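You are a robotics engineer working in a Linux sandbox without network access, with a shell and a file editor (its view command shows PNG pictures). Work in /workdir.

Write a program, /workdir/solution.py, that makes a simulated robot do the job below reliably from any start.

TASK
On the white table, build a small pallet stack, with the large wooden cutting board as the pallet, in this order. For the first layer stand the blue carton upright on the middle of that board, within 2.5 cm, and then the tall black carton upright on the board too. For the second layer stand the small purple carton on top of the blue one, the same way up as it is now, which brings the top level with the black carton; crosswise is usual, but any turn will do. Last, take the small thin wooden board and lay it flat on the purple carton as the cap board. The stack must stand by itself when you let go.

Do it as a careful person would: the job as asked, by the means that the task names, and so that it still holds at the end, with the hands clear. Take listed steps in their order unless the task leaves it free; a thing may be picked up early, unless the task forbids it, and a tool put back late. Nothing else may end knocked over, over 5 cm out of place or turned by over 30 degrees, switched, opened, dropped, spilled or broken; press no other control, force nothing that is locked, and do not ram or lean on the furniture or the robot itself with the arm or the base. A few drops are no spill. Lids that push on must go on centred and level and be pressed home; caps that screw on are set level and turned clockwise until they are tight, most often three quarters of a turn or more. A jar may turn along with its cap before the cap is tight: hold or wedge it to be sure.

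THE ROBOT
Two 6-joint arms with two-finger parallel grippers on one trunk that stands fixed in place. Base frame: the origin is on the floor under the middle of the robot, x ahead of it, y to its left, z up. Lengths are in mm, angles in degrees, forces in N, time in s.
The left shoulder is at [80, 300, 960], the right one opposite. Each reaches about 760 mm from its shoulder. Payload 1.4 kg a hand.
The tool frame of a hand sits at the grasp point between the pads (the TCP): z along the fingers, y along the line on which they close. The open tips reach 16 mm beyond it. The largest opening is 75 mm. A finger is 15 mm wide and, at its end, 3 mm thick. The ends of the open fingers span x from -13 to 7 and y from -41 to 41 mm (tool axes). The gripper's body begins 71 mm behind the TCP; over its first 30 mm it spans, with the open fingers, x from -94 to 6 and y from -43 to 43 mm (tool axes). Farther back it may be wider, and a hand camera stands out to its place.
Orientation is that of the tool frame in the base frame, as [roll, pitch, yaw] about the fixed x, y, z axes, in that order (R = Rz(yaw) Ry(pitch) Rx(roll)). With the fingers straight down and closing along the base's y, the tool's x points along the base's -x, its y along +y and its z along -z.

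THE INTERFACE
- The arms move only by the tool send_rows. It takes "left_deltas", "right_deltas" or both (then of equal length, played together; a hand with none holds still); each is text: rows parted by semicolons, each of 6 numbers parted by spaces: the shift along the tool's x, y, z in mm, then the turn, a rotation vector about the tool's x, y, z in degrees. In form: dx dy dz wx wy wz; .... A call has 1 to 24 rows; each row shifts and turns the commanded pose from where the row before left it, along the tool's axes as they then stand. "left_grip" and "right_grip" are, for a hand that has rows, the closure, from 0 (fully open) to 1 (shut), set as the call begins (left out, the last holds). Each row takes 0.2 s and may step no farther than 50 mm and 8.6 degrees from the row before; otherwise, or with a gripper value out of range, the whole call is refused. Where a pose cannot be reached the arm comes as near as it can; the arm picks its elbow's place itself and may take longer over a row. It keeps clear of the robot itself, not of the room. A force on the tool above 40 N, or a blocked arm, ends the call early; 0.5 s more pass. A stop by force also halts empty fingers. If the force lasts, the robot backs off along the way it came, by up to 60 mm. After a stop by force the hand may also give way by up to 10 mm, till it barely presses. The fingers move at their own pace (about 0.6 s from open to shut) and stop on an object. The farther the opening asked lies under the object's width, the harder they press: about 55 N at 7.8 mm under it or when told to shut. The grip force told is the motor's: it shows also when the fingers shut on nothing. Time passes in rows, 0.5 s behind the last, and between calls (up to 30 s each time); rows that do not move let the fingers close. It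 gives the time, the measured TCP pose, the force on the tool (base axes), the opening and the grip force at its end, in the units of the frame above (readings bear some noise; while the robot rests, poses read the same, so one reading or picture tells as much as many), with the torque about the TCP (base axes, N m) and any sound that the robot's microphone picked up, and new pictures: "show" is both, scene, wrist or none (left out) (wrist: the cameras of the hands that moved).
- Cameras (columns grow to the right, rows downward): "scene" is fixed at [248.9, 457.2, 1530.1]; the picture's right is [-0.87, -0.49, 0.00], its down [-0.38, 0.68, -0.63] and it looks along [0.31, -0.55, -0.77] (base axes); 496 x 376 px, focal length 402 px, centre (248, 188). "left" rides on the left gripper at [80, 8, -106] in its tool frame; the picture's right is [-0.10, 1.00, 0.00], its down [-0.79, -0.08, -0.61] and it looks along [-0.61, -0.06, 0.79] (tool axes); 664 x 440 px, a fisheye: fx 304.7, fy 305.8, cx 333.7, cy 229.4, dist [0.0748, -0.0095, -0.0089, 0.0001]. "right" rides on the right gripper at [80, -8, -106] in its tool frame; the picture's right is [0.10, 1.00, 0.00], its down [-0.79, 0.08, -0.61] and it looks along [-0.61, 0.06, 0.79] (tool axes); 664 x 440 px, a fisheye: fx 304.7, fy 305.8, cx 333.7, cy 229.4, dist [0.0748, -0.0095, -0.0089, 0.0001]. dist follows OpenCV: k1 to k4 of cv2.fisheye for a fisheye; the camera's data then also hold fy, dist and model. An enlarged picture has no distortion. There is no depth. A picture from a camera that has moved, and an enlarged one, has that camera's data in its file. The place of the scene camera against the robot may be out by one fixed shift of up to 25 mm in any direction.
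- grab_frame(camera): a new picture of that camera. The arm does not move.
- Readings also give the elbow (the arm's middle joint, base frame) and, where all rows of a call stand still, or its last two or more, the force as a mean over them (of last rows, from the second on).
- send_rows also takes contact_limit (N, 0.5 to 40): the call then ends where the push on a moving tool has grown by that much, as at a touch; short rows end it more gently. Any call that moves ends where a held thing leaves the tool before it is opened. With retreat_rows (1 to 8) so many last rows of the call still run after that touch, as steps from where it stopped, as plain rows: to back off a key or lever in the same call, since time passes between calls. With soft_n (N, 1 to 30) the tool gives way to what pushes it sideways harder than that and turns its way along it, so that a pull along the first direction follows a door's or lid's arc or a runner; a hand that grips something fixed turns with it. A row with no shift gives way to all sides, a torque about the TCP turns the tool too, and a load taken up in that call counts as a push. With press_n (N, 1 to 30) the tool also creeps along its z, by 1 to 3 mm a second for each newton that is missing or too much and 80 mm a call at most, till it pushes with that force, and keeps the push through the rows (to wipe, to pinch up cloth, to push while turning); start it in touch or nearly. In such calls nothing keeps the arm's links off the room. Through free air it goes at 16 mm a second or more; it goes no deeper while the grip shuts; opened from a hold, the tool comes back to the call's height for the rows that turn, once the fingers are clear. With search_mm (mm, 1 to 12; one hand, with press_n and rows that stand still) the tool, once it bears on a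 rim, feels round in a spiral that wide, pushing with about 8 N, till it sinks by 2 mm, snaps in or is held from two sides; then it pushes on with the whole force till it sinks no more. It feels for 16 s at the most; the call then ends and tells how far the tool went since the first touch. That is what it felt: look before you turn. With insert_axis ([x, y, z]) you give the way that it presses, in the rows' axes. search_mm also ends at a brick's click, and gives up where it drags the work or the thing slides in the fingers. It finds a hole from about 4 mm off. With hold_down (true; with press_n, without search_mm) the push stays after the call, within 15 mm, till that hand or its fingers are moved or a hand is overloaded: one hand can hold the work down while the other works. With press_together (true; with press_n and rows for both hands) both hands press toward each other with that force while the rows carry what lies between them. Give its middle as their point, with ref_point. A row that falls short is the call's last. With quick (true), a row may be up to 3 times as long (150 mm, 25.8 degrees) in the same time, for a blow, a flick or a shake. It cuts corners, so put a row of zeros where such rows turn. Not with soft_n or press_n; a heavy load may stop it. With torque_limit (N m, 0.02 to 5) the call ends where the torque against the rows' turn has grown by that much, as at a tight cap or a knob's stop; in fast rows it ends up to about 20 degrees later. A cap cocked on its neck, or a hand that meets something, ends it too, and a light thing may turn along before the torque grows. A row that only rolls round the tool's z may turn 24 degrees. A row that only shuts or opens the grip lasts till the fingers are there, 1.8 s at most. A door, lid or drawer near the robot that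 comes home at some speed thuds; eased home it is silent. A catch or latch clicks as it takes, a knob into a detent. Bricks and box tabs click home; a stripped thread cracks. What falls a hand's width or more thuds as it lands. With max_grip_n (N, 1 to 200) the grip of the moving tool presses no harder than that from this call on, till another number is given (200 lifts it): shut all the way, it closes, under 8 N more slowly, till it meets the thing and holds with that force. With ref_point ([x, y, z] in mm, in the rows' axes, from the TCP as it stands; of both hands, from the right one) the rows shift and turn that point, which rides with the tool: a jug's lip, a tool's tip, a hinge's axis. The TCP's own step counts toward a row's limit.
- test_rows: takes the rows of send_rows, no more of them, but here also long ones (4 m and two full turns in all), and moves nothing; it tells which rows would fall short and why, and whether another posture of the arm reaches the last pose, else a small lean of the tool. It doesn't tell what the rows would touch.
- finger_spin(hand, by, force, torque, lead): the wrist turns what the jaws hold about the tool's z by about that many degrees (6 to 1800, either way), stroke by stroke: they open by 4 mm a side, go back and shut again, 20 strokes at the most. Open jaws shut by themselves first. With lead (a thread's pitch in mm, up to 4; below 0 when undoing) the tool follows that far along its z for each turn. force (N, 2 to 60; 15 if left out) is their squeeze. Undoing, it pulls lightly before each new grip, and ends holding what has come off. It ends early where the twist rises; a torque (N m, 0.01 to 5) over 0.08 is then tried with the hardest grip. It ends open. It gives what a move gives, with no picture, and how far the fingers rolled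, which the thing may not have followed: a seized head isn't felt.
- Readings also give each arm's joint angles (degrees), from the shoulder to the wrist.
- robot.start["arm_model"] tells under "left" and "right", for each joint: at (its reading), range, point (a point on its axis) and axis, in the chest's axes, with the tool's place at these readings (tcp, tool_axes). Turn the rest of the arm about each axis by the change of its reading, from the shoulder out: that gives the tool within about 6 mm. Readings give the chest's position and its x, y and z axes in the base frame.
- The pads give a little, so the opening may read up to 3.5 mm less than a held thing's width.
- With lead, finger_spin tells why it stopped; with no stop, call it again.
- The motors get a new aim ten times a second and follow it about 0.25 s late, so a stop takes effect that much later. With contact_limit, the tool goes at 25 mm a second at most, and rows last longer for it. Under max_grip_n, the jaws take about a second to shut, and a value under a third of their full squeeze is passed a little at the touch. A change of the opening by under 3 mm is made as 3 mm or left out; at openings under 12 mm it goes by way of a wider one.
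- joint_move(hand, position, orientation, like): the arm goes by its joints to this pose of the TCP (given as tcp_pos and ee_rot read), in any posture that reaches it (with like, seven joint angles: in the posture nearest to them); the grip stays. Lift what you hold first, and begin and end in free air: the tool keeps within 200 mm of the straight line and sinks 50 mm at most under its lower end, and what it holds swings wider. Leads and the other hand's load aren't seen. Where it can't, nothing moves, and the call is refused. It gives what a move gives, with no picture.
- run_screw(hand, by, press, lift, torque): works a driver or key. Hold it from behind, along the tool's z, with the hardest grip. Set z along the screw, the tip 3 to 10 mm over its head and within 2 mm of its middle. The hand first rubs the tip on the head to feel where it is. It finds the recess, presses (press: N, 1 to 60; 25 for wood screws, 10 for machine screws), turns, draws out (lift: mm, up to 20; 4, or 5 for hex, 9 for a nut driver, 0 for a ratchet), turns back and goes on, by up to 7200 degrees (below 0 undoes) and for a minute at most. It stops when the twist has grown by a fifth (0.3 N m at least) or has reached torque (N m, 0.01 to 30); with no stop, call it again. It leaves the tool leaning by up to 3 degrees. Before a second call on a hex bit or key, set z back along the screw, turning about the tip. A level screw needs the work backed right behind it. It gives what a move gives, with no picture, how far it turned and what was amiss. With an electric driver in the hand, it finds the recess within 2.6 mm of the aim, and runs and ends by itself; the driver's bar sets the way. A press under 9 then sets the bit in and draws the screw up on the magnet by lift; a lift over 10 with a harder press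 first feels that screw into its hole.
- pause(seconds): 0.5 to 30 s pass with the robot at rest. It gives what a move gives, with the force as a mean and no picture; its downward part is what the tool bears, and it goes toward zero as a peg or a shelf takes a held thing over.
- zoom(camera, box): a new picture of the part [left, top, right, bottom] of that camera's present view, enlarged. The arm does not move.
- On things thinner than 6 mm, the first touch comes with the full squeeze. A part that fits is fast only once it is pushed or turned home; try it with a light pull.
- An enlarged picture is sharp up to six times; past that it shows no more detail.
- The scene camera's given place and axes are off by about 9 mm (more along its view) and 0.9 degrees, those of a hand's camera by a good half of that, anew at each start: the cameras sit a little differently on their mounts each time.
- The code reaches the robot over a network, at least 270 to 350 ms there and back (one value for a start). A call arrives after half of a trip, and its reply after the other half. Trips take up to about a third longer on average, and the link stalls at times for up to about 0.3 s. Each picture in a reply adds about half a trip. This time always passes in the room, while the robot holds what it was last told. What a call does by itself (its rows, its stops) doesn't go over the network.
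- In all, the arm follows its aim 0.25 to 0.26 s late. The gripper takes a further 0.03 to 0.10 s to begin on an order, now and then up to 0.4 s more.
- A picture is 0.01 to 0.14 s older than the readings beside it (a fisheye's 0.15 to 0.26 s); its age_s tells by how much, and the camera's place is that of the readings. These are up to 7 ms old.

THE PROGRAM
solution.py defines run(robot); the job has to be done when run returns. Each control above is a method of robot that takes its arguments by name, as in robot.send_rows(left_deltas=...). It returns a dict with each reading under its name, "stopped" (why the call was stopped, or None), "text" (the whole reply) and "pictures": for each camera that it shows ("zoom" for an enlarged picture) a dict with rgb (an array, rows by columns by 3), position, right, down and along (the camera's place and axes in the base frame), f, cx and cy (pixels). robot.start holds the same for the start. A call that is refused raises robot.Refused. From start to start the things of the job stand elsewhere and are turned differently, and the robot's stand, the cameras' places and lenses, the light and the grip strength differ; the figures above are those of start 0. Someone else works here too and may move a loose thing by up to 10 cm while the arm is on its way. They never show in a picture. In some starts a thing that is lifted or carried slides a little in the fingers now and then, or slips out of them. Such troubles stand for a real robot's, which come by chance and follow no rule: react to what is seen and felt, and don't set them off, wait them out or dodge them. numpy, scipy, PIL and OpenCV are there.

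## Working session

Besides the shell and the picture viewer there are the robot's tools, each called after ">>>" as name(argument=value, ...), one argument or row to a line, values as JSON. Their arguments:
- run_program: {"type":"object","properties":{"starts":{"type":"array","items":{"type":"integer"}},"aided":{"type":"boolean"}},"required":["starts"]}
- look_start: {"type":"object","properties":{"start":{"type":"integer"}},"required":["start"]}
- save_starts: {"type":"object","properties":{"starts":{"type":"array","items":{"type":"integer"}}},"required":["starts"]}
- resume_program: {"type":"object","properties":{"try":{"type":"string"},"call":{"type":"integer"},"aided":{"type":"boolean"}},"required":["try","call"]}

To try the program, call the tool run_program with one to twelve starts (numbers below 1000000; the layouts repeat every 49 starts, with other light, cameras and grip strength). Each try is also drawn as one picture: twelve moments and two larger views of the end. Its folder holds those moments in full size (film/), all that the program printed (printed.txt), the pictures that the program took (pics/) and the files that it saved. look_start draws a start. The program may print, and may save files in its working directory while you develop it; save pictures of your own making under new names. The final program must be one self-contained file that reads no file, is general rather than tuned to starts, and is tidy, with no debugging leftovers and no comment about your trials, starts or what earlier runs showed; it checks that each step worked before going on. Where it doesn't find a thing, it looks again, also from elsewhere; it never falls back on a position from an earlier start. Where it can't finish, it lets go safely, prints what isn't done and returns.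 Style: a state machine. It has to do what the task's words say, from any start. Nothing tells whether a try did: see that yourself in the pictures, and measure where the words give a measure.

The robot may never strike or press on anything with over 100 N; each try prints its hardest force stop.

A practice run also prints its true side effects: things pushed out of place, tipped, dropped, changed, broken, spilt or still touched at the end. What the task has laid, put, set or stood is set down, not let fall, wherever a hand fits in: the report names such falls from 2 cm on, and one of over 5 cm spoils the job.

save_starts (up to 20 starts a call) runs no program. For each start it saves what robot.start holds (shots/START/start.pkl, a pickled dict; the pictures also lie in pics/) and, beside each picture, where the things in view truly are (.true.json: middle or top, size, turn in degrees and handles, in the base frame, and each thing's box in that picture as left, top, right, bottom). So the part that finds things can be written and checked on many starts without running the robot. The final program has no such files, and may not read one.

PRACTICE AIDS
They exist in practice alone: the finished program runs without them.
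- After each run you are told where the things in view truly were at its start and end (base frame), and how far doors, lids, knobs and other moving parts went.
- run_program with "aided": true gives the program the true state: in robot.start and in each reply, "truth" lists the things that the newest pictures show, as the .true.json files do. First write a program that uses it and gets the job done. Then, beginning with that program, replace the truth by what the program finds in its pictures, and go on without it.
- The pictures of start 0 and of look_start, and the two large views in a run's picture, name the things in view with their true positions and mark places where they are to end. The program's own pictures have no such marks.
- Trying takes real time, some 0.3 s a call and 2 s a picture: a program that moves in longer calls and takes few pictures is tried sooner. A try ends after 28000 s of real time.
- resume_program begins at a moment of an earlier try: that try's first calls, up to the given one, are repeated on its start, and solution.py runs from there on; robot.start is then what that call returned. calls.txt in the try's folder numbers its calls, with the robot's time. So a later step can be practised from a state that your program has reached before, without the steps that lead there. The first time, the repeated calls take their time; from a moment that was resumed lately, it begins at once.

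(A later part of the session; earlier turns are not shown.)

```bash
cd /workdir && cat dev/p5*.py
```

```text
from p4_arm import *  #DEV
from scipy.sparse.csgraph import dijkstra


# ---------------------------------------------------------------- keeping clear

STEPS = ("blue", "black", "purple", "cap")
SUPPORT = {"blue": "pallet", "black": "pallet", "purple": "blue", "cap": "purple"}
BEARERS = {"pallet": ("table",), "tin": ("table",), "blue": ("table", "pallet"), "black": ("table", "pallet"),
           "purple": ("table", "pallet", "blue"), "cap": ("tin", "purple", "table", "pallet")}
OPENING = {"blue": 72.0, "black": FULL_OPENING, "purple": 58.0, "cap": 52.0}
HOVER = 20.0                    # how high a thing is held over what it leaves or is to stand on
DETOUR_COST = {"blue": 2, "black": 2, "purple": 2, "cap": 5}
SKINS = {name: SHAPES[name].skin() for name in STEPS}
BLADE = np.array([p for p in finger_points(0, 1) if p[1] == 0])         # a finger's inner face, midway between the two


def fixed_box(xs, ys, zs):
    low, high = np.transpose([xs, ys, zs])
    return block(*(high - low)), pose(p=(low + high) / 2)


STAND = [fixed_box((-150, 155), (-460, 460), (500, 875)), fixed_box((-100, 60), (-60, 60), (800, 1800))]
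BESIDE_TABLE = [fixed_box((270, 900), (-1500, 1500), (-700, 1500)),         # the wall behind it
                fixed_box((-250, 250), (-350, 350), (-700, -20)),           # its own body
                fixed_box((-400, 270), (-500, 1200), (-700, -50)),          # all that lies well under its top
                fixed_box((-270, 270), (-1200, -490), (-700, 145)),         # the rack to its right
                fixed_box((-270, 270), (-1200, -600), (-700, 700))]         # what stands on that rack
UNSEEN = [fixed_box((300, 1200), (-480, 400), (500, 965)), fixed_box((300, 1200), (-1000, 0), (500, 905))]


def watch_pose(side):
    """Where an idle hand waits: out of the way, with the table in view."""
    return pose(tool_axes(-33 * SIDES[side], 38), (300, 480 * SIDES[side], 1020))


def body_balls(arm, q, opening):
    """The arm and its hand at the joint readings q (..., 6), as balls."""
    T, points = arm.place(q)
    (hand, hand_radii), (links, link_radii) = hand_balls(opening), arm_balls(points)
    return np.concatenate([carry(T, hand), links], -2), np.r_[hand_radii, link_radii]


def gap(solids, centres, radii=0):
    """The least distance from each set of balls (..., k, 3) to the solids."""
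    flat = np.ascontiguousarray(centres.reshape(-1, 3).T, np.float32)
    least = np.full(flat.shape[1], 500, np.float32)
    for solid, T in solids:
        A = inverse(T).astype(np.float32)
        least = np.minimum(least, solid.distance(*(A[:3, :3] @ flat + A[:3, 3:])))
    return (least.reshape(centres.shape[:-1]) - radii).min(-1)


class Room:
    """What one arm has to keep clear of: the things at these places, the furniture, and the other arm."""

    def __init__(self, arm, idle, places):
        self.arm, self.places = arm, places
        self.solids = {name: (SHAPES[name], T) for name, T in places.items()}
        self.furniture = STAND + ([(s, places["table"] @ T) for s, T in BESIDE_TABLE] if places else UNSEEN)
        centres, radii = body_balls(idle, idle.joints(watch_pose(idle.side)), FULL_OPENING)
        self.furniture.append(fixed_box(*np.transpose([(centres - radii[:, None]).min(0), (centres + radii[:, None]).max(0)])))

    def without(self, *names):
        return [s for name, s in self.solids.items() if name not in names] + self.furniture

    def arm_gap(self, q, opening, ignore=None):
        return np.concatenate([np.zeros(0)] + [gap(self.without(ignore), *body_balls(self.arm, q[i:i + 100], opening))
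                                               for i in range(0, len(q), 100)])

    def load_gap(self, name, poses):
        """The room round a carried thing. It may pass lower over the table and the pallet."""
        skin = carry(poses, SKINS[name])
        below = gap([self.solids["table"], self.solids["pallet"]], skin)
        return np.minimum(gap(self.without(name, "table", "pallet"), skin), 1.25 * below)


# ---------------------------------------------------------------- routes

class Course:
    """The ways of an empty hand. Its states are joint readings."""

    WEIGHTS = np.array([9.0, 9.0, 7.0, 4.0, 3.5, 2.5])         # mm of travel for a unit of state

    def __init__(self, room):
        self.room, self.arm = room, room.arm

    def joints(self, states):
        return states

    def gaps(self, states, q):
        return self.room.arm_gap(q, self.arm.opening)

    def toll(self, states):
        return np.ones(len(states))

    def room_at(self, states):
        """The clearance in each state. A stretched arm counts as having little, a state out of reach as far less than none."""
        q = self.joints(states)
        ok = joint_room(q) > -0.5
        room = np.full(len(states), -999.0)
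        if ok.any():
            room[ok] = np.minimum(self.gaps(states[ok], q[ok]), 2.5 * elbow_room(q[ok]))
        return room

    def between(self, a, b):
        return np.linspace(a, b, int(np.linalg.norm((b - a) * self.WEIGHTS) / 12) + 2)

    def escape(self, state, rng):
        """States that lead from this one up into the open."""
        chain = [state]
        for _ in range(12):
            tries = chain[-1] + 32 * unit(rng.normal(size=(50, 6))) / self.WEIGHTS
            height = np.nan_to_num(skeleton(self.arm.side, self.joints(tries))[0][:, 2, 3])
            chain.append(tries[(np.minimum(self.room_at(tries), 40) + 0.2 * height).argmax()])
        return np.array(chain)

    def route(self, start, goals, hints=np.zeros((0, 6))):
        """Waypoints from the start to one of the goals, with as much room as can be had; None if there are none.
        The hints are states along an earlier way."""
        ends = np.r_[[start], goals]
        if np.isnan(ends).any():
            return None
        room = self.room_at(ends)
        rng = np.random.default_rng(0)
        outward = inward = None
        for margin, widening in ((35, 0.4), (35, 0.15), (24, 0.1), (14, 0.06), (9, 0.04)):
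            def passable(states):
                distance = np.linalg.norm((states[:, None] - ends) * self.WEIGHTS, axis=2)
                return self.room_at(states) >= np.minimum(margin, (np.maximum(room, -30) - 2 + widening * distance).min(1))

            def sound(a, b):
                states = self.between(a, b)
                return np.abs(np.diff(self.joints(states), axis=0)).max() < 14 and passable(states[1:]).all()

            for goal in ends[1:]:
                if sound(start, goal):
                    return [start, goal]
            if outward is None:
                outward, inward = self.escape(start, rng), np.concatenate([self.escape(goal, rng) for goal in goals])
            t = rng.uniform(-0.3, 1.3, (700, 1)).clip(0, 1)
            samples = (1 - t) * rng.choice(outward, 700) + t * rng.choice(inward, 700)
            samples += rng.normal(size=samples.shape) * rng.choice([8, 25, 60], (700, 1)) / self.WEIGHTS
            samples = np.r_[hints, outward[1:], inward[1:], samples]
            found = self.cheapest(np.r_[ends, samples[passable(samples)][:230]], len(ends), sound)
            if found is not None:
                return found
            for chain in ([start, *hints, goal] for goal in ends[1:] if len(hints)):
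                if all(sound(a, b) for a, b in zip(chain, chain[1:])):
                    return chain
        return None

    def cheapest(self, nodes, ends, sound):
        """The cheapest chain of sound links from node 0 to one of the other ends. Links are tested as they come up."""
        toll = self.toll(nodes)
        length = np.linalg.norm((nodes[:, None] - nodes) * self.WEIGHTS, axis=2)
        cost = (length + length ** 2 / 1500) * (toll[:, None] + toll) / 2 + 60
        tested = set()
        for _ in range(400):
            total, previous = dijkstra(cost, indices=0, return_predecessors=True)
            chain = [1 + int(total[1:ends].argmin())]
            if np.isinf(total[chain[0]]):
                break
            while chain[0]:
                chain.insert(0, int(previous[chain[0]]))
            links = [link for link in zip(chain, chain[1:]) if link not in tested]
            tested.update(links)
            broken = [(a, b) for a, b in links if not sound(nodes[a], nodes[b])]
            for a, b in broken:
                cost[a, b] = cost[b, a] = np.inf
            if not broken:
                return list(nodes[chain])
        return None


class LoadedCourse(Course):
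    """The ways of a hand that carries a thing, upright and low. Its states are the thing's place, yaw and lean."""

    WEIGHTS = np.array([1.0, 1.0, 1.0, 2.5, 20.0, 20.0])

    def __init__(self, room, name, grasp):
        super().__init__(room)
        self.name, self.grasp = name, grasp

    @staticmethod
    def poses(states):
        return pose(turn(2, states[:, 3]) @ turn(1, states[:, 4]) @ turn(0, states[:, 5]), states[:, :3])

    @staticmethod
    def state(T):
        return np.r_[T[:3, 3], Rotation.from_matrix(T[:3, :3]).as_euler("ZYX", degrees=True)]

    def joints(self, states):
        return self.arm.joints(self.poses(states) @ self.grasp)

    def gaps(self, states, q):
        return np.minimum(self.room.arm_gap(q, self.arm.opening, self.name), self.room.load_gap(self.name, self.poses(states)))

    def toll(self, states):
        return 1 + (states[:, 2] - states[:, 2].min()) / 80 + np.hypot(states[:, 4], states[:, 5]) / 10

    def route_between(self, start, goal, earlier):
        """Waypoints from one pose of the thing to another, turning it either way round. An earlier way gives hints."""
        start, goal, hints = self.state(start), self.state(goal), earlier[::2].copy()
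        hints[:, 3] += 360 * np.round((start[3] - hints[:1, 3]) / 360)
        swing = (goal[3] - start[3] + 180) % 360 - 180
        swings = [swing] + ([swing - 360 * np.sign(swing)] if abs(swing) > 90 else [])
        return self.route(start, [np.r_[goal[:3], start[3] + s, goal[4:]] for s in swings], hints)


# ---------------------------------------------------------------- grasps

def carton_grasps(name, depths, offsets):
    """Tool poses on a carton, across its narrow side, and what each costs. A deep hold near the middle is best."""
    heading, tilt, back, depth = grid((0, 180), range(-50, 81, 10), offsets, depths).T
    places = (turn(2, heading) @ np.c_[-back, 0 * back, SHAPES[name].half[2] - depth][..., None])[..., 0]
    costs = ((tilt - 15) / 55) ** 2 + ((np.abs(back) - np.abs(back).min()) / 12) ** 2 + (max(depths) - depth) / 9
    return pose(tool_axes(heading, tilt), places), costs


def board_grasps(name, inset):
    """Level tool poses round a board's rim, with one finger above it and one below, and what each costs."""
    x, y = SHAPES[name].half[:2] - inset
    poses, costs = [], []
    for p in np.unique(mirrored([(x, 0, 0), (x, y / 2, 0), (x, y, 0), (0.7 * x, y, 0), (0, y, 0)]) + 0.0, axis=0):
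        for heading in range(0, 360, 10):
            ahead, aside, _ = -p @ turn(2, heading)
            if ahead > 0.6 * abs(aside):
                poses += [pose(tool_axes(heading, 90, roll), p) for roll in (90, -90)]
                costs += 2 * [(ahead / 90) ** 2 + (aside / 35) ** 2]
    return np.array(poses), np.array(costs)


def purchase(name, grasps):
    """How far the fingers reach in from the rim of the faces that they hold."""
    shape, (x, y, z) = SHAPES[name], np.moveaxis(carry(grasps, BLADE), -1, 0)
    inward = shape.half[1] - np.abs(y) if name == "cap" else shape.half[2] - (shape.roof or 0) * shape.half[1] - z
    return np.minimum(shape.half[0] - np.abs(x), inward).max(-1)


def body_gap(name, poses):
    """How far all of the hand but its fingers stays from a thing, for tool poses in the thing's frame."""
    centres, radii = hand_balls(OPENING[name])
    return gap([(SHAPES[name], np.eye(4))], carry(poses, centres[radii > 0]), radii[radii > 0])


def roomy(name, poses, costs):
    ok = body_gap(name, poses) > 7
    return poses[ok], costs[ok]


GRASPS = {"blue": roomy("blue", *carton_grasps("blue", (26, 42), (0, 10, 20))),
          "black": roomy("black", *carton_grasps("black", (42, 54), (0, 15))),
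          "purple": roomy("purple", *carton_grasps("purple", (18, 29), (-20, -10, 0, 10, 20))),
          "cap": roomy("cap", *board_grasps("cap", 22))}
END_GRASPS = {"purple": roomy("purple", *carton_grasps("purple", (10, 18, 29), (-42, 42)))}      # these can drag, not lift


def entries(name, grasps):
    """For each grasp, the ways for the open hand to come in, in the thing's frame: the tool's pose there (g, w), the
    shift from there to where the fingers are clear (g, w), and the costs. On a board the tool may dip a little."""
    slant, dip = grid((0, -55, 45), (0, 5, 10) if name == "cap" else (0,)).T
    R = grasps[:, None, :3, :3]
    inner = grasps[:, None] @ pose(turn(0, dip * np.sign(grasps[:, 2, 1])[:, None]))
    ways = R @ np.c_[np.sin(np.radians(slant)), 0 * slant, -np.cos(np.radians(slant))][..., None]
    lengths = np.arange(20.0, 141, 7.5)
    slid = pose(R[:, :, None], grasps[:, None, None, :3, 3] + ways[:, :, None, :, 0] * lengths[:, None])
    clear = gap([(SHAPES[name], np.eye(4))], carry(slid, BLADE)) > (16 if name == "cap" else 23)
    clear &= np.logical_and.accumulate(body_gap(name, slid) > np.minimum(body_gap(name, grasps) - 1, 4)[:, None, None], 2)
    costs = np.where(clear.any(2), 0.3 * (slant != 0) + (dip / 5) ** 2 / 2 + lengths[clear.argmax(2)] / 100, np.inf)
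    return inner, ways[..., 0] * lengths[clear.argmax(2)][..., None], costs


def shortfall(value, least, ample, scale):
    """A cost that begins under an ample value and is infinite under the least."""
    return np.where(value < least, np.inf, (np.maximum(ample - value, 0) / scale) ** 2)


def berths(room, name, poses, grasps, hover=HOVER, begun=False):
    """The cheapest way in to each grasp of a thing at each pose: its cost, and the tool's inner and outer pose.
    A move that has begun may go nearer to the limits, and a hand that is nearly there keeps its dip."""
    inner, way, cost = entries(name, grasps)
    stages = np.stack([shifted(inner, f * way) for f in (0, 1, 0.5)], 2)
    T = poses[None, :, None, None] @ stages[:, None]
    T = np.concatenate([T, shifted(T[:, :, :, :1], hover * UP)], 3)
    q = room.arm.joints(T)
    cost = cost[:, None] + shortfall(joint_room(q).min(3), -0.5 if begun else 2, 12, 6)
    cost += shortfall(elbow_room(q).min(3), 2 if begun else 7, 25, 10)
    if begun:
        change = np.abs(T[:, :, :, 0, 2, 2] - room.arm.hand()[2, 2])
        cost += 30 * change * (np.linalg.norm(T[:, :, :, 0, :3, 3] - room.arm.hand()[:3, 3], axis=-1) < 120)
    for stage in range(4):
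        live = np.isfinite(cost)
        cost[live] += 0.35 * shortfall(room.arm_gap(q[live][:, stage], OPENING[name], name), 1 if begun else 5, 28, 8)
    best = np.take_along_axis(T, cost.argmin(2)[:, :, None, None, None, None], 2)[:, :, 0]
    return cost.min(2), best[:, :, 0], best[:, :, 1]


# ---------------------------------------------------------------- places

def standing(name, support, T, x, y, yaw):
    """Poses of a thing upright on a support at pose T, at these places and turns in the support's axes."""
    level = pose(turn(2, yaw_of(T)), T[:3, 3])
    return level @ pose(turn(2, yaw), np.stack(np.broadcast_arrays(x, y, SHAPES[support].half[2] + SHAPES[name].half[2]), -1))


def displacement(name, before, after):
    """How far apart the corners of a thing are in two poses."""
    return np.linalg.norm(carry(after, SHAPES[name].corners) - carry(before, SHAPES[name].corners), axis=-1).max(-1)


def top_of(name, T):
    return carry(T, SHAPES[name].corners)[:, 2].max()


def bearer_of(name, T, places):
    """The thing on which one at pose T rests: the highest under its middle."""
    under = [n for n in BEARERS[name] if n in places and top_of(n, places[n]) < T[2, 3] + 3
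             and (np.abs(carry(inverse(places[n]), T[None, :3, 3])[0, :2]) < SHAPES[n].half[:2]).all()]
    return max(under, key=lambda n: top_of(n, places[n]), default="table")


def topmost(name, places):
    """The uppermost of the things that rest on this one, or else itself."""
    loads = [n for n in STEPS if bearer_of(n, places[n], places) == name]
    return topmost(loads[0], places) if loads else name


def resting(name, inner, grasp, bearer, T):
    """The inner tool pose, raised so far that the thing in its grasp just rests on its bearer at pose T."""
    corners = carry(grasp @ inverse(inner) @ T, SHAPES[bearer].corners)
    return shifted(inner, (corners[:, 2].max() + SHAPES[name].half[2]) * UP) if name == "cap" else inner


def footprint(name, yaw):
    """Half the extent in x and y of a thing that is turned by yaw."""
    return np.abs(turn(2, yaw)[..., :2, :2]) @ SHAPES[name].half[:2]


def within(support, T, name, poses, margin):
    """Whether a thing at these poses is so far inside the rim of a support at pose T."""
    corners = carry(inverse(T) @ poses, SHAPES[name].corners)
    return (np.abs(corners[..., :2]) < SHAPES[support].half[:2] - margin).all((-1, -2))


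def stack_spots(name, places):
    """The poses in which a thing may join the stack, and what each costs."""
    support = SUPPORT[name]
    if name == "black":
        u, v, yaw = grid((-1, -0.6, 0, 0.6, 1), (-1, 0, 1), range(0, 360, 15)).T
        x, y = (np.c_[u, v] * (SHAPES[support].half[:2] - 11 - footprint(name, yaw))).T
        poses = standing(name, support, places[support], x, y, yaw)
        to_left = (poses[:, 1, 3] - places[support][1, 3]) / 100
        return poses, shortfall(np.hypot(x, y), 60, 110, 25) + 0.6 * (yaw % 90 > 0) + 0.5 * (1 - to_left)
    offsets = [(0, 0)] + ([(12, 0), (-12, 0), (0, 12), (0, -12)] if name == "blue" else [])
    if name == "cap":
        offsets.append(7 * unit(-carry(inverse(places[support]), places["black"][None, :3, 3])[0, :2]))
    x, y, yaw = np.array([(*offset, a) for offset in offsets for a in range(0, 360, 10 if name == "cap" else 15)], float).T
    return standing(name, support, places[support], x, y, yaw), np.hypot(x, y) / 3 + 0.4 * (yaw % 90 > 0)


def waiting_spots(name, places):
    """Poses in which a thing may wait, and what each costs: a carton on the table, the first also on the pallet,
    and the cap board elsewhere on its tin."""
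    if name == "cap":
        bearing, yaw = grid(range(0, 360, 45), range(0, 360, 15)).T
        spots = [standing(name, "tin", places["tin"], *(22 * turn(2, bearing)[:, :2, 0].T), yaw)]
    else:
        spots = []
        for support in ("table", "pallet") if name == STEPS[0] else ("table",):
            x, y = SHAPES[support].half[:2] - np.hypot(*SHAPES[name].half[:2]) - 8
            spread = grid(np.linspace(-x, x, int(x / 22) + 1), np.linspace(-y, y, int(y / 22) + 2), range(0, 360, 30))
            here = inverse(places[support]) @ places[name]
            spread = np.r_[spread, [(*np.clip(here[:2, 3], (-x, -y), (x, y)), yaw_of(here))]]
            poses = standing(name, support, places[support], *spread.T)
            off_pallet = gap([(SHAPES["pallet"], places["pallet"])], carry(poses, SKINS[name])) > 12
            spots.append(poses[(support == "pallet") | off_pallet])
    poses = np.concatenate(spots)
    return poses, np.linalg.norm(poses[:, :3, 3] - places[name][:3, 3], axis=1) / 200


def crowding(name, poses, places):
    """The cost of other things being near a thing at each of these poses; what lies under it doesn't count."""
    under = (name, "table", "pallet", SUPPORT[name]) + (("tin",) if name == "cap" else ())
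    room = gap([(SHAPES[n], T) for n, T in places.items() if n not in under], carry(poses, SKINS[name]))
    return shortfall(room, -1, 14, 4) if name == "cap" else shortfall(room, 12, 30, 10)


class Move:
    """One thing taken by one arm in one grasp to one pose, on the stack or aside."""

    def __init__(self, cost, side, name, grasp, target, serves, hover):
        self.cost, self.side, self.name, self.grasp, self.target = cost, side, name, grasp, target
        self.serves = serves            # for a move aside, the thing for which it makes way
        self.hover = hover              # 0 where the thing is dragged


class Planner:
    """Chooses arms, grasps and places."""

    def __init__(self, arms):
        self.arms = arms
        self.bold = False               # whether a move may be planned as near to the limits as one that has begun

    def room(self, side, places):
        return Room(self.arms[side], self.arms[other(side)], places)

    def berth(self, move, T, places):
        """The cost, the inner and the outer tool pose for a move's grasp of its thing at pose T."""
        return [x[0, 0] for x in berths(self.room(move.side, places), move.name, T[None], move.grasp[None], move.hover, True)]

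    def picks(self, side, name, places, hover=HOVER):
        """The best grasps of a thing where it stands, and their costs."""
        grasps, costs = (GRASPS if hover else END_GRASPS)[name]
        costs = costs + berths(self.room(side, places), name, places[name][None], grasps, hover, self.bold)[0][:, 0]
        best = np.argsort(costs)[:min(32, np.isfinite(costs).sum())]
        return grasps[best], costs[best]

    def moves(self, name, places, poses, costs, held=None, serves=None, hover=HOVER):
        """The ways to bring a thing to these poses, cheapest first. held is (side, grasp) once it is in a hand."""
        costs = costs + crowding(name, poses, places)
        poses, costs = poses[np.isfinite(costs)], costs[np.isfinite(costs)]
        found = []
        for side in [held[0]] if held else SIDES:
            grasps, picks = (held[1][None], np.zeros(1)) if held else self.picks(side, name, places, hover)
            if len(grasps) and len(poses):
                total = berths(self.room(side, places), name, poses, grasps, hover, self.bold or bool(held))[0]
                total += picks[:, None] + costs
                found += [Move(total[g, p], side, name, grasps[g], poses[p], serves, hover) for p, g in enumerate(total.argmin(0))
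                          if np.isfinite(total[g, p])]
        return sorted(found, key=lambda move: move.cost)

    def stackings(self, name, places, held=None):
        return self.moves(name, places, *stack_spots(name, places), held)

    def outlook(self, steps, places):
        """What these steps would cost, each done in its cheapest way; one that has no way counts much."""
        total = 0.0
        for name in steps:
            moves = self.stackings(name, places)
            total += moves[0].cost if moves else 60
            places = {**places, name: moves[0].target if moves else stack_spots(name, places)[0][0]}
        return total

    def ranked(self, moves, steps, places, count):
        """The cheapest few moves that differ in their targets, in the order of their cost with the steps that follow."""
        few = []
        for move in moves:
            alike = [apart(move.target, m.target) for m in few if m.side == move.side]
            if len(few) < count and not any(d < 45 and (a < 25 or move.name == "black") for d, a in alike):
                few.append(move)
        for move in few:
            move.cost += self.outlook(steps, {**places, move.name: move.target})
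        return sorted(few, key=lambda move: move.cost)

    def direct(self, name, places, held=None):
        """The best moves of a thing onto the stack."""
        later = STEPS[STEPS.index(name) + 1:] if name != STEPS[0] else ()
        return self.ranked(self.stackings(name, places, held), later, places, 6)

    def options(self, name, places, detoured):
        """The moves toward stacking a thing, best first. Where the direct way is tight, making room may come first."""
        first = STEPS.index(name)
        if detoured or self.outlook([name], places) < 8:
            yield from self.direct(name, places)
        detours = self.drags(name, places) + [move for mover in STEPS[first:] for move in self.asides(mover, name, places)]
        usual = {n: self.outlook(STEPS[first:STEPS.index(n) + 1], places) for n in {move.name for move in detours}}
        detours.sort(key=lambda move: move.cost - usual[move.name] + DETOUR_COST[move.name])
        yield from (move for move in detours if move.cost + DETOUR_COST[move.name] < usual[move.name])
        yield from self.direct(name, places)
        yield from detours

    def drags(self, name, places):
        """The best ways to slide a carton out of a tight place on the table."""
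        if name not in END_GRASPS or bearer_of(name, places[name], places) != "table":
            return []
        twists = grid(*[np.arange(-90, 91, 30)] * 2, [0], [0], [0], (-30, 0, 30))
        ways = np.array([[nudged(places[name], share * twist) for share in np.linspace(0, 1, 6)] for twist in twists])
        room = gap([(SHAPES[n], T) for n, T in places.items() if n not in (name, "table")], carry(ways, SKINS[name]))
        ok = (room >= np.minimum(room[:, :1] - 0.5, 10)).all(1) & within("table", places["table"], name, ways[:, -1], 8)
        poses = ways[ok, -1]
        costs = np.linalg.norm(twists[ok], axis=1) / 100 + self.onward(name, poses, places)
        moves = [move for move in self.moves(name, places, poses, costs, None, name, 0)[:40] if self.can_drag(move, places)]
        return [move for move in self.ranked(moves, [name], places, 5) if move.cost < 60]

    def can_drag(self, move, places):
        room, start = self.room(move.side, places), places[move.name] @ move.grasp
        way = twist_between(start, move.target @ move.grasp)
        q = room.arm.joints(np.array([nudged(start, share * way) for share in np.linspace(0, 1, 8)]))
        return joint_room(q).min() > 1 and room.arm_gap(q, OPENING[move.name], move.name).min() > 5

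    def refuges(self, name, places, held=None, origin=None):
        """The handiest moves of a thing to where it can wait, whatever is to come of it. One that is held may also go
        back to its origin, and is carried no farther than need be."""
        poses, costs = waiting_spots(name, places)
        if held:
            poses = np.r_[poses, [origin]]
            costs = displacement(name, places[name], poses) / 10 - np.r_[0 * costs, 3]
        best = np.argsort(costs)[:600]
        return self.ranked(self.moves(name, places, poses[best], costs[best], held, name), [], places, 6)

    def asides(self, mover, name, places, held=None):
        """The best moves aside, of the named thing itself or of one in its way, after which it can be stacked."""
        poses, costs = waiting_spots(mover, places)
        if mover != name:
            costs = costs + self.hindrance(mover, poses, name, places)
        if mover != "cap" or mover == name:
            live = np.isfinite(costs + crowding(mover, poses, places))
            poses, costs = poses[live], costs[live] + self.onward(mover, poses[live], places)
        best = np.argsort(costs)[:min(300, np.isfinite(costs).sum())]
        moves = self.moves(mover, places, poses[best], costs[best], held, name) if len(best) else []
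        return [move for move in self.ranked(moves, STEPS[STEPS.index(name):STEPS.index(mover) + 1], places, 5) if move.cost < 60]

    def hindrance(self, mover, spots, name, places):
        """What stacking the named thing would cost with another one at each of these spots."""
        rest = {n: T for n, T in places.items() if n != mover}
        best = np.full(len(spots), np.inf)
        for side in SIDES:
            grasps, picks = self.picks(side, name, rest)
            if len(grasps):
                room, (poses, costs) = self.room(side, rest), stack_spots(name, rest)
                picks = picks + (costs + berths(room, name, poses, grasps)[0]).min(1)
                _, inner, outer = berths(room, name, rest[name][None], grasps)
                for g in np.flatnonzero(np.isfinite(picks)):
                    centres, radii = body_balls(room.arm, room.arm.joints(np.r_[inner[g], outer[g]]), OPENING[name])
                    near = gap([(SHAPES[mover], np.eye(4))], carry(inverse(spots), centres.reshape(-1, 3)), np.tile(radii, 2))
                    best = np.minimum(best, picks[g] + shortfall(near, 6, 45, 15))
        return best

    def onward(self, name, spots, places):
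        """What it would cost to stack a thing from each of these spots."""
        poses, costs = stack_spots(name, places)
        costs = costs + crowding(name, poses, places)
        few = np.argsort(costs)[:60]
        grasps, own = GRASPS[name]
        grasps, own = grasps[own < 3.5], own[own < 3.5]
        best = np.full(len(spots), np.inf)
        for side in SIDES if len(spots) else ():
            room = self.room(side, places)
            ends = own + (costs[few] + berths(room, name, poses[few], grasps)[0]).min(1)
            for g in np.argsort(ends)[:min(40 if name == "cap" else 10, np.isfinite(ends).sum())]:
                best = np.minimum(best, ends[g] + berths(room, name, spots, grasps[g:g + 1])[0][0])
        return best
```

```bash
cd /workdir && cat dev/p7*.py
```

```text
from p6_scene import *  #DEV


# ---------------------------------------------------------------- the job

FAST, CARRY_SPEED, SLOW = 36.0, 18.0, 10.0          # the most mm in a row of 0.2 s
LEG = 5                                             # states of a route, some 12 mm apart, between two looks
GRIP_FORCE = {"blue": 15.0, "black": 15.0, "purple": 15.0, "cap": 45.0}         # the cartons are held gently
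WEIGHT = {"blue": 5.8, "black": 4.7, "purple": 5.3, "cap": 3.0}
WIDTH = {"blue": 50.0, "black": 60.0, "purple": 40.0, "cap": 10.0}
MOST_OFFSET = {"blue": 20.0, "black": np.inf, "purple": 13.0, "cap": 17.0}      # from the middle of the support
TITLE = {"blue": "blue carton", "black": "black carton", "purple": "purple carton", "cap": "cap board",
         "pallet": "large board", "tin": "tin", "table": "table"}
MOST_MOVES, MOST_MISHAPS, MOST_SURVEYS, MOST_REGRIPS, MOST_DEAD_ENDS = 32, 10, 3, 3, 4
# Tool poses from which a hand surveys the table, as for the left one: x, y, z, heading, tilt.
VANTAGES = np.array([(420, 300, 1025, -62, 30), (390, 200, 1030, -10, 22), (350, 20, 1020, 15, 30), (520, 170, 1060, -25, 45)])
SECOND_THOUGHT = np.array([15, 45, 12, 9, -7])      # how the vantages differ in each further survey


class Changed(Exception):
    """Something stands elsewhere than was planned for."""


def vantage_poses(side, vantages):
    return [pose(tool_axes(SIDES[side] * heading, tilt), (x, SIDES[side] * y, z)) for x, y, z, heading, tilt in vantages]


class Job:
    """The state machine. Each state is a method that gives the next one."""

    def __init__(self, robot):
        self.robot, self.body = robot, Body(robot)
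        self.arms = self.body.arms
        self.scene = Scene(self.body)
        self.planner = Planner(self.arms)
        self.move = self.origin = self.course = None
        self.way = np.zeros((0, 6))     # the states through which the load has still to go
        self.moves = self.mishaps = self.surveys = self.aims = self.dead_ends = 0
        self.passed = ()                # the steps that have been checked and found good
        self.served = []                # for each finished move aside, the thing for which it made way
        self.regripped = []             # the things that were put down for a better hold
        self.swinging = False           # whether the held thing is left to swing back as it is set down
        self.quitting = None            # why the job is being given up

    def run(self):
        state = self.survey
        while state:
            LOG(state.__name__, self)  #DEV
            try:
                state = state()
            except Changed:
                state = self.aim if self.scene.held else self.choose
            except (Stopped, self.robot.Refused) as stop:
                print("Interrupted:", stop)
                LOG("stopped " + str(stop), self)  #DEV
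                self.mishaps += 1
                if self.mishaps >= MOST_MISHAPS:
                    self.quitting = "the arm was stopped too often"
                state = self.recover if self.mishaps < MOST_MISHAPS + 6 else self.report

    # ---- helpers

    @property
    def arm(self):
        return self.arms[self.move.side]

    def watch(self):
        """Look, and go on only if the things outside the hand are where they were."""
        before = self.scene.places()
        self.scene.look()
        after = self.scene.places()
        if any(displacement(name, before[name], after[name]) > 12 for name in after if name not in ("tin", self.scene.held)):
            raise Changed()

    def travel(self, arm, T):
        """Take an empty hand to T, in short legs with a look between them where it is near things. False if there is no way."""
        course = Course(self.planner.room(arm.side, self.scene.places()))
        route = course.route(arm.q, [arm.joints(T)]) or []
        loose = [solid for name, solid in course.room.solids.items() if name not in ("table", "pallet")]
        blind = 0
        for a, b in zip(route, route[1:]):
            path = course.between(a, b)[1:]
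            near = np.r_[gap(loose, *body_balls(arm, path, arm.opening)) < 90, True]
            while len(path):
                if near[:min(LEG, len(path))].any() and blind >= LEG - 1:
                    self.watch()
                    blind = 0
                count = min(max(LEG, near.argmax()), len(path))
                self.body.follow(arm, np.r_[[arm.q], path[:count]], FAST)
                path, near, blind = path[count:], near[count:], blind + count
        return bool(route)

    def go_home(self, arm):
        return apart(arm.hand(), watch_pose(arm.side))[0] < 40 or self.travel(arm, watch_pose(arm.side))

    def fault(self, name):
        """What keeps a thing from counting as stacked, or None. One that has passed gets slack for errors of sight."""
        places, support = self.scene.places(), SUPPORT[name]
        if name not in places or name in self.scene.lost:
            return "was not found"
        T = places[name]
        if name == self.scene.held or lean_of(T) > 5 or bearer_of(name, T, places) != support:
            return "is not in place on the " + TITLE[support]
        offset, slack = np.linalg.norm(T[:2, 3] - places[support][:2, 3]), 4 * (name in self.passed)
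        overhangs = support == "pallet" and not within(support, places[support], name, T, -3 * slack)
        if overhangs or offset > MOST_OFFSET[name] + slack:
            return "is too far off the middle of the " + TITLE[support]
        return None

    def berth(self, T):
        return self.planner.berth(self.move, T, self.scene.places())

    def at_rest(self, T):
        """The tool pose at which the thing in its grasp rests at T."""
        places, name = self.scene.places(), self.move.name
        bearer = bearer_of(name, T, places)
        return resting(name, self.berth(T)[1], self.move.grasp, bearer, places[bearer])

    def lifted(self, T):
        """The thing's pose when it is held just over T."""
        return shifted(self.at_rest(T), HOVER * UP) @ inverse(self.move.grasp)

    def find_way(self, start):
        """Plan how the thing goes from this pose to just over the move's target. False if there is no way."""
        self.course = LoadedCourse(self.planner.room(self.move.side, self.scene.places()), self.move.name, self.move.grasp)
        route = self.course.route_between(start, self.lifted(self.move.target), self.way)
        if route:
            self.way = np.concatenate([self.course.between(a, b)[1:] for a, b in zip(route, route[1:])])
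        return bool(route)

    def gripping(self):
        return abs(self.arm.opening - WIDTH[self.move.name] + 1) < 5

    def bear_load(self):
        self.arm.bear(WEIGHT[self.move.name], inverse(self.scene.grasp())[:3, 3])

    def open_hand(self):
        """Stop bearing the thing, so that it sinks till it rests; then open the fingers."""
        for _ in range(4):
            start = self.arm.hand()
            self.arm.bear(0)
            self.body.line(self.arm, start, SLOW)
            if self.arm.hand()[2, 3] > start[2, 3] - 4.5:
                break
        LOG("unloaded", self)  #DEV
        self.body.grip(self.arm, OPENING[self.move.name])
        self.scene.release()
        LOG("released", self)  #DEV

    def hold(self):
        """The grasp to reckon with: as it is seen, or as it will be once the thing has swung back between the fingers."""
        T, hand = self.scene.places()[self.move.name], self.arm.hand()
        return inverse(levelled(T, hand[:3, 3]) if self.swinging else T) @ hand

    def check_load(self):
        """Look at the load and all else. True if it lies in the hand as the move expects."""
        if not self.gripping():
            raise Stopped("the %s has left the hand" % TITLE[self.move.name])
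        self.watch()
        return displacement(self.move.name, inverse(self.move.grasp), inverse(self.hold())) < 8

    def slipping(self):
        """Whether the thing has slid so far that it should be carried and lifted as little as can be."""
        return purchase(self.move.name, self.scene.grasp()) < 15

    def to_go(self):
        """The level distance from the thing to its target."""
        return np.linalg.norm((self.move.target - self.scene.places()[self.move.name])[:2, 3])

    def destinations(self):
        """The moves for the thing in the hand, from the one that was meant to the last resorts."""
        side, name, serves, places = self.move.side, self.move.name, self.move.serves, self.scene.places()
        self.swinging = False
        if self.aims < 12 and self.slipping() and self.to_go() > 90 and self.regripped.count(name) < MOST_REGRIPS:
            self.regripped.append(name)
            self.aims = 12
        if not self.quitting and self.aims < 12:
            if not serves:
                yield from self.planner.direct(name, places, (side, self.hold()))
            yield from self.planner.asides(name, serves or name, places, (side, self.hold()))
        for self.swinging in (False, True):
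            yield from self.planner.refuges(name, places, (side, self.hold()), self.origin)

    def feasible(self):
        """Whether there is a way for the hand to the move's thing, and for the thing to its target."""
        places = self.scene.places()
        if self.move.hover and not self.find_way(self.lifted(places[self.move.name])):
            return False
        outer = self.arm.joints(self.berth(places[self.move.name])[2])
        return Course(self.planner.room(self.move.side, places)).route(self.arm.q, [outer]) is not None

    # ---- states: looking round

    def survey(self):
        """Find all things, from the fixed camera and from several vantages of both hands."""
        self.scene.forget()
        for arm in self.arms.values():
            if arm.hand()[2, 3] < 990:
                self.body.line(arm, pose(tool_axes(0, 15), np.r_[arm.hand()[:2, 3], 1005]), 22)
            self.go_home(arm)
        overview = self.scene.overview()
        shots = self.scene.shoot(*self.arms.values())
        for arm in self.arms.values():
            for T in vantage_poses(arm.side, VANTAGES + self.surveys * SECOND_THOUGHT):
                if self.travel(arm, T):
                    shots += self.scene.shoot(arm)
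            self.go_home(arm)
        self.surveys += 1
        if self.scene.survey(overview, shots):
            return self.choose
        if self.surveys < MOST_SURVEYS:
            return self.survey
        self.quitting = "the things could not all be made out"
        return self.report

    def search(self):
        """Look all over the table for what has gone from its place, from one vantage after another."""
        for arm in self.arms.values():
            self.go_home(arm)
        self.scene.look(thorough=True)
        for arm in self.arms.values():
            for T in vantage_poses(arm.side, VANTAGES):
                if self.scene.lost and self.travel(arm, T):
                    self.scene.look(thorough=True)
            self.go_home(arm)
        if self.scene.lost:
            self.quitting = "a thing is no longer to be found"
        return self.choose

    def choose(self):
        """Decide on the next move. Where there seems to be none, look again, and then allow tighter ones."""
        places = self.scene.places()
        name = next((n for n in STEPS if self.fault(n)), None)
        self.passed = STEPS[:STEPS.index(name)] if name else STEPS
        self.moves += 1
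        if self.moves > MOST_MOVES:
            self.quitting = self.quitting or "too many moves were needed"
        if self.quitting or name is None:
            return self.withdraw
        if self.scene.lost:
            return self.search
        top = topmost(name, places)
        detoured, self.planner.bold = self.served.count(name) > 1, self.dead_ends > 1
        options = self.planner.options(name, places, detoured) if top == name else self.planner.refuges(top, places)
        for self.move in options:
            if self.feasible():
                return self.fetch
        self.dead_ends += 1
        if self.dead_ends >= MOST_DEAD_ENDS:
            self.quitting = "no safe way was found to move the " + TITLE[top]
        return self.withdraw

    # ---- states: taking a thing

    def fetch(self):
        """Bring the open hand up to the thing."""
        name = self.move.name
        if not (self.go_home(self.arms[other(self.arm.side)]) and self.travel(self.arm, self.berth(self.scene.places()[name])[2])):
            raise Stopped("there is no way to the " + TITLE[name])
        self.body.grip(self.arm, OPENING[name])
        self.watch()
        self.scene.insist_on(name)
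        return self.choose if self.scene.lost or np.isinf(self.berth(self.scene.places()[name])[0]) else self.enter

    def enter(self):
        """Slide the fingers round it."""
        _, inner, outer = self.berth(self.scene.places()[self.move.name])
        way = twist_between(outer, inner)
        for share in (0.15, 0.5, 1):
            self.body.line(self.arm, nudged(outer, share * way), SLOW)
            self.body.settle(self.arm, nudged(outer, share * way), 2.5)
        try:
            self.watch()
        except Changed:
            self.body.line(self.arm, outer, SLOW)
            return self.choose
        return self.grip

    def grip(self):
        name = self.move.name
        self.origin, self.aims, self.swinging = self.scene.places()[name], 0, False
        self.body.settle(self.arm, self.at_rest(self.origin), 2.0)
        if self.body.grip(self.arm, 0, GRIP_FORCE[name]) < 0.8 * GRIP_FORCE[name]:
            self.body.grip(self.arm, 0, 1.17 * GRIP_FORCE[name])
        LOG("gripped", self)  #DEV
        if not self.gripping():
            return self.back_out
        self.scene.take(name, self.arm, self.move.grasp if name == "cap" else inverse(self.origin) @ self.arm.hand())
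        return self.lift if self.move.hover else self.drag

    def back_out(self):
        """The fingers haven't met the sides that they should: open them, leave the way they came, and look again."""
        name, outer = self.move.name, self.berth(self.origin)[2]
        print("The fingers have missed the %s." % TITLE[name])
        if abs(self.arm.opening - 2 * SHAPES[name].half[0] + 1) < 4:        # its other sides: it stands crosswise
            self.scene.put(name, self.origin @ pose(turn(2, 90)))
        self.body.grip(self.arm, OPENING[name])
        self.body.line(self.arm, outer, SLOW)
        self.scene.look()
        return self.choose

    def drag(self):
        self.body.line(self.arm, shifted(self.move.target @ self.move.grasp, 1.5 * UP), SLOW)
        return self.let_go

    def lift(self):
        start = self.arm.hand()
        self.bear_load()
        for height in (HOVER / 2, HOVER + 4):
            self.body.line(self.arm, shifted(start, height * UP), SLOW / 2)
        self.check_load()
        name = self.move.name
        if self.scene.places()[name][2, 3] < self.origin[2, 3] + 8 and self.regripped.count(name) < MOST_REGRIPS:
            self.regripped.append(name)
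            self.move.target = self.origin
            return self.set_down
        return self.aim

    # ---- states: placing it

    def aim(self):
        """Choose the place and the way there, for the thing as it now lies in the hand."""
        self.aims += 1
        for self.move in self.destinations() if self.aims < 20 and self.mishaps < MOST_MISHAPS + 3 else ():
            if self.find_way(self.arm.hand() @ inverse(self.move.grasp)):
                return self.set_down if self.slipping() and self.to_go() < 8 else self.carry
        return self.lower

    def carry(self):
        leg, self.way = self.way[:LEG], self.way[LEG:]
        self.body.follow(self.arm, np.r_[[self.arm.q], self.course.joints(leg)], CARRY_SPEED)
        if not self.check_load():
            return self.aim
        return self.carry if len(self.way) else self.set_down

    def set_down(self):
        """Lower the thing in steps, each aimed anew, till it is seen to rest on its place."""
        name = self.move.name
        bearer = bearer_of(name, self.move.target, self.course.room.places)
        on_bearer = inverse(self.course.room.places[bearer]) @ self.move.target
        for height, slack in ((8, -np.inf), (-1, 3.5), (-1.5, 5), (-2, 7)):
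            self.move.grasp, self.move.target = self.hold(), self.scene.places()[bearer] @ on_bearer
            T = shifted(self.at_rest(self.move.target), height * UP)
            self.body.line(self.arm, T, SLOW / 2)
            self.body.settle(self.arm, T, 2.5, 2 if height > 0 else 1)
            self.check_load()
            miss = self.scene.places()[name][:3, 3] - (T @ inverse(self.move.grasp))[:3, 3] + height * UP
            if np.linalg.norm(miss[:2]) < 6 + self.aims / 2 and miss[2] < slack + self.aims / 4:
                return self.let_go
        return self.aim

    def lower(self):
        """The last resort: straight down onto whatever is below."""
        name, places, drops = self.move.name, self.scene.places(), np.arange(0, 260, 2)
        skins = carry(shifted(places[name], -drops[:, None] * UP), SKINS[name])
        drop = drops[(gap(self.planner.room(self.move.side, places).without(name), skins) < 1).argmax()]
        self.body.line(self.arm, shifted(self.arm.hand(), -drop * UP), SLOW / 2)
        self.open_hand()
        self.scene.look()
        return self.choose

    def let_go(self):
        _, inner, outer = self.berth(self.move.target)
        self.served.append(self.move.serves)
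        self.dead_ends = 0
        self.open_hand()
        self.body.settle(self.arm, inner, 4.0, 1)
        self.body.line(self.arm, outer, SLOW)
        self.scene.look()
        return self.choose

    # ---- states: mishaps and the end

    def recover(self):
        """After a stop: back off from what was met, or open a hand that has lost its thing, and look."""
        if self.scene.held and self.gripping():
            self.bear_load()
            self.body.back_off()
        elif self.move and self.arm.opening < OPENING[self.move.name] - 3:
            self.open_hand()
        else:
            self.body.back_off()
        if not self.scene.things:
            return self.survey
        self.scene.look()
        return self.aim if self.scene.held else self.choose

    def withdraw(self):
        """Take both hands clear, and see once more how the stack stands."""
        for arm in self.arms.values():
            self.go_home(arm)
        self.scene.look()
        return self.choose if not self.quitting and any(self.fault(name) for name in STEPS) else self.report

    def report(self):
        faults = ["The %s %s." % (TITLE[name], self.fault(name)) for name in STEPS if self.fault(name)]
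        print("Not done: %s." % self.quitting if faults else "The stack is built.", *faults)
        return None


LOG = lambda *a: None  #DEV


def run(robot):
    Job(robot).run()
```

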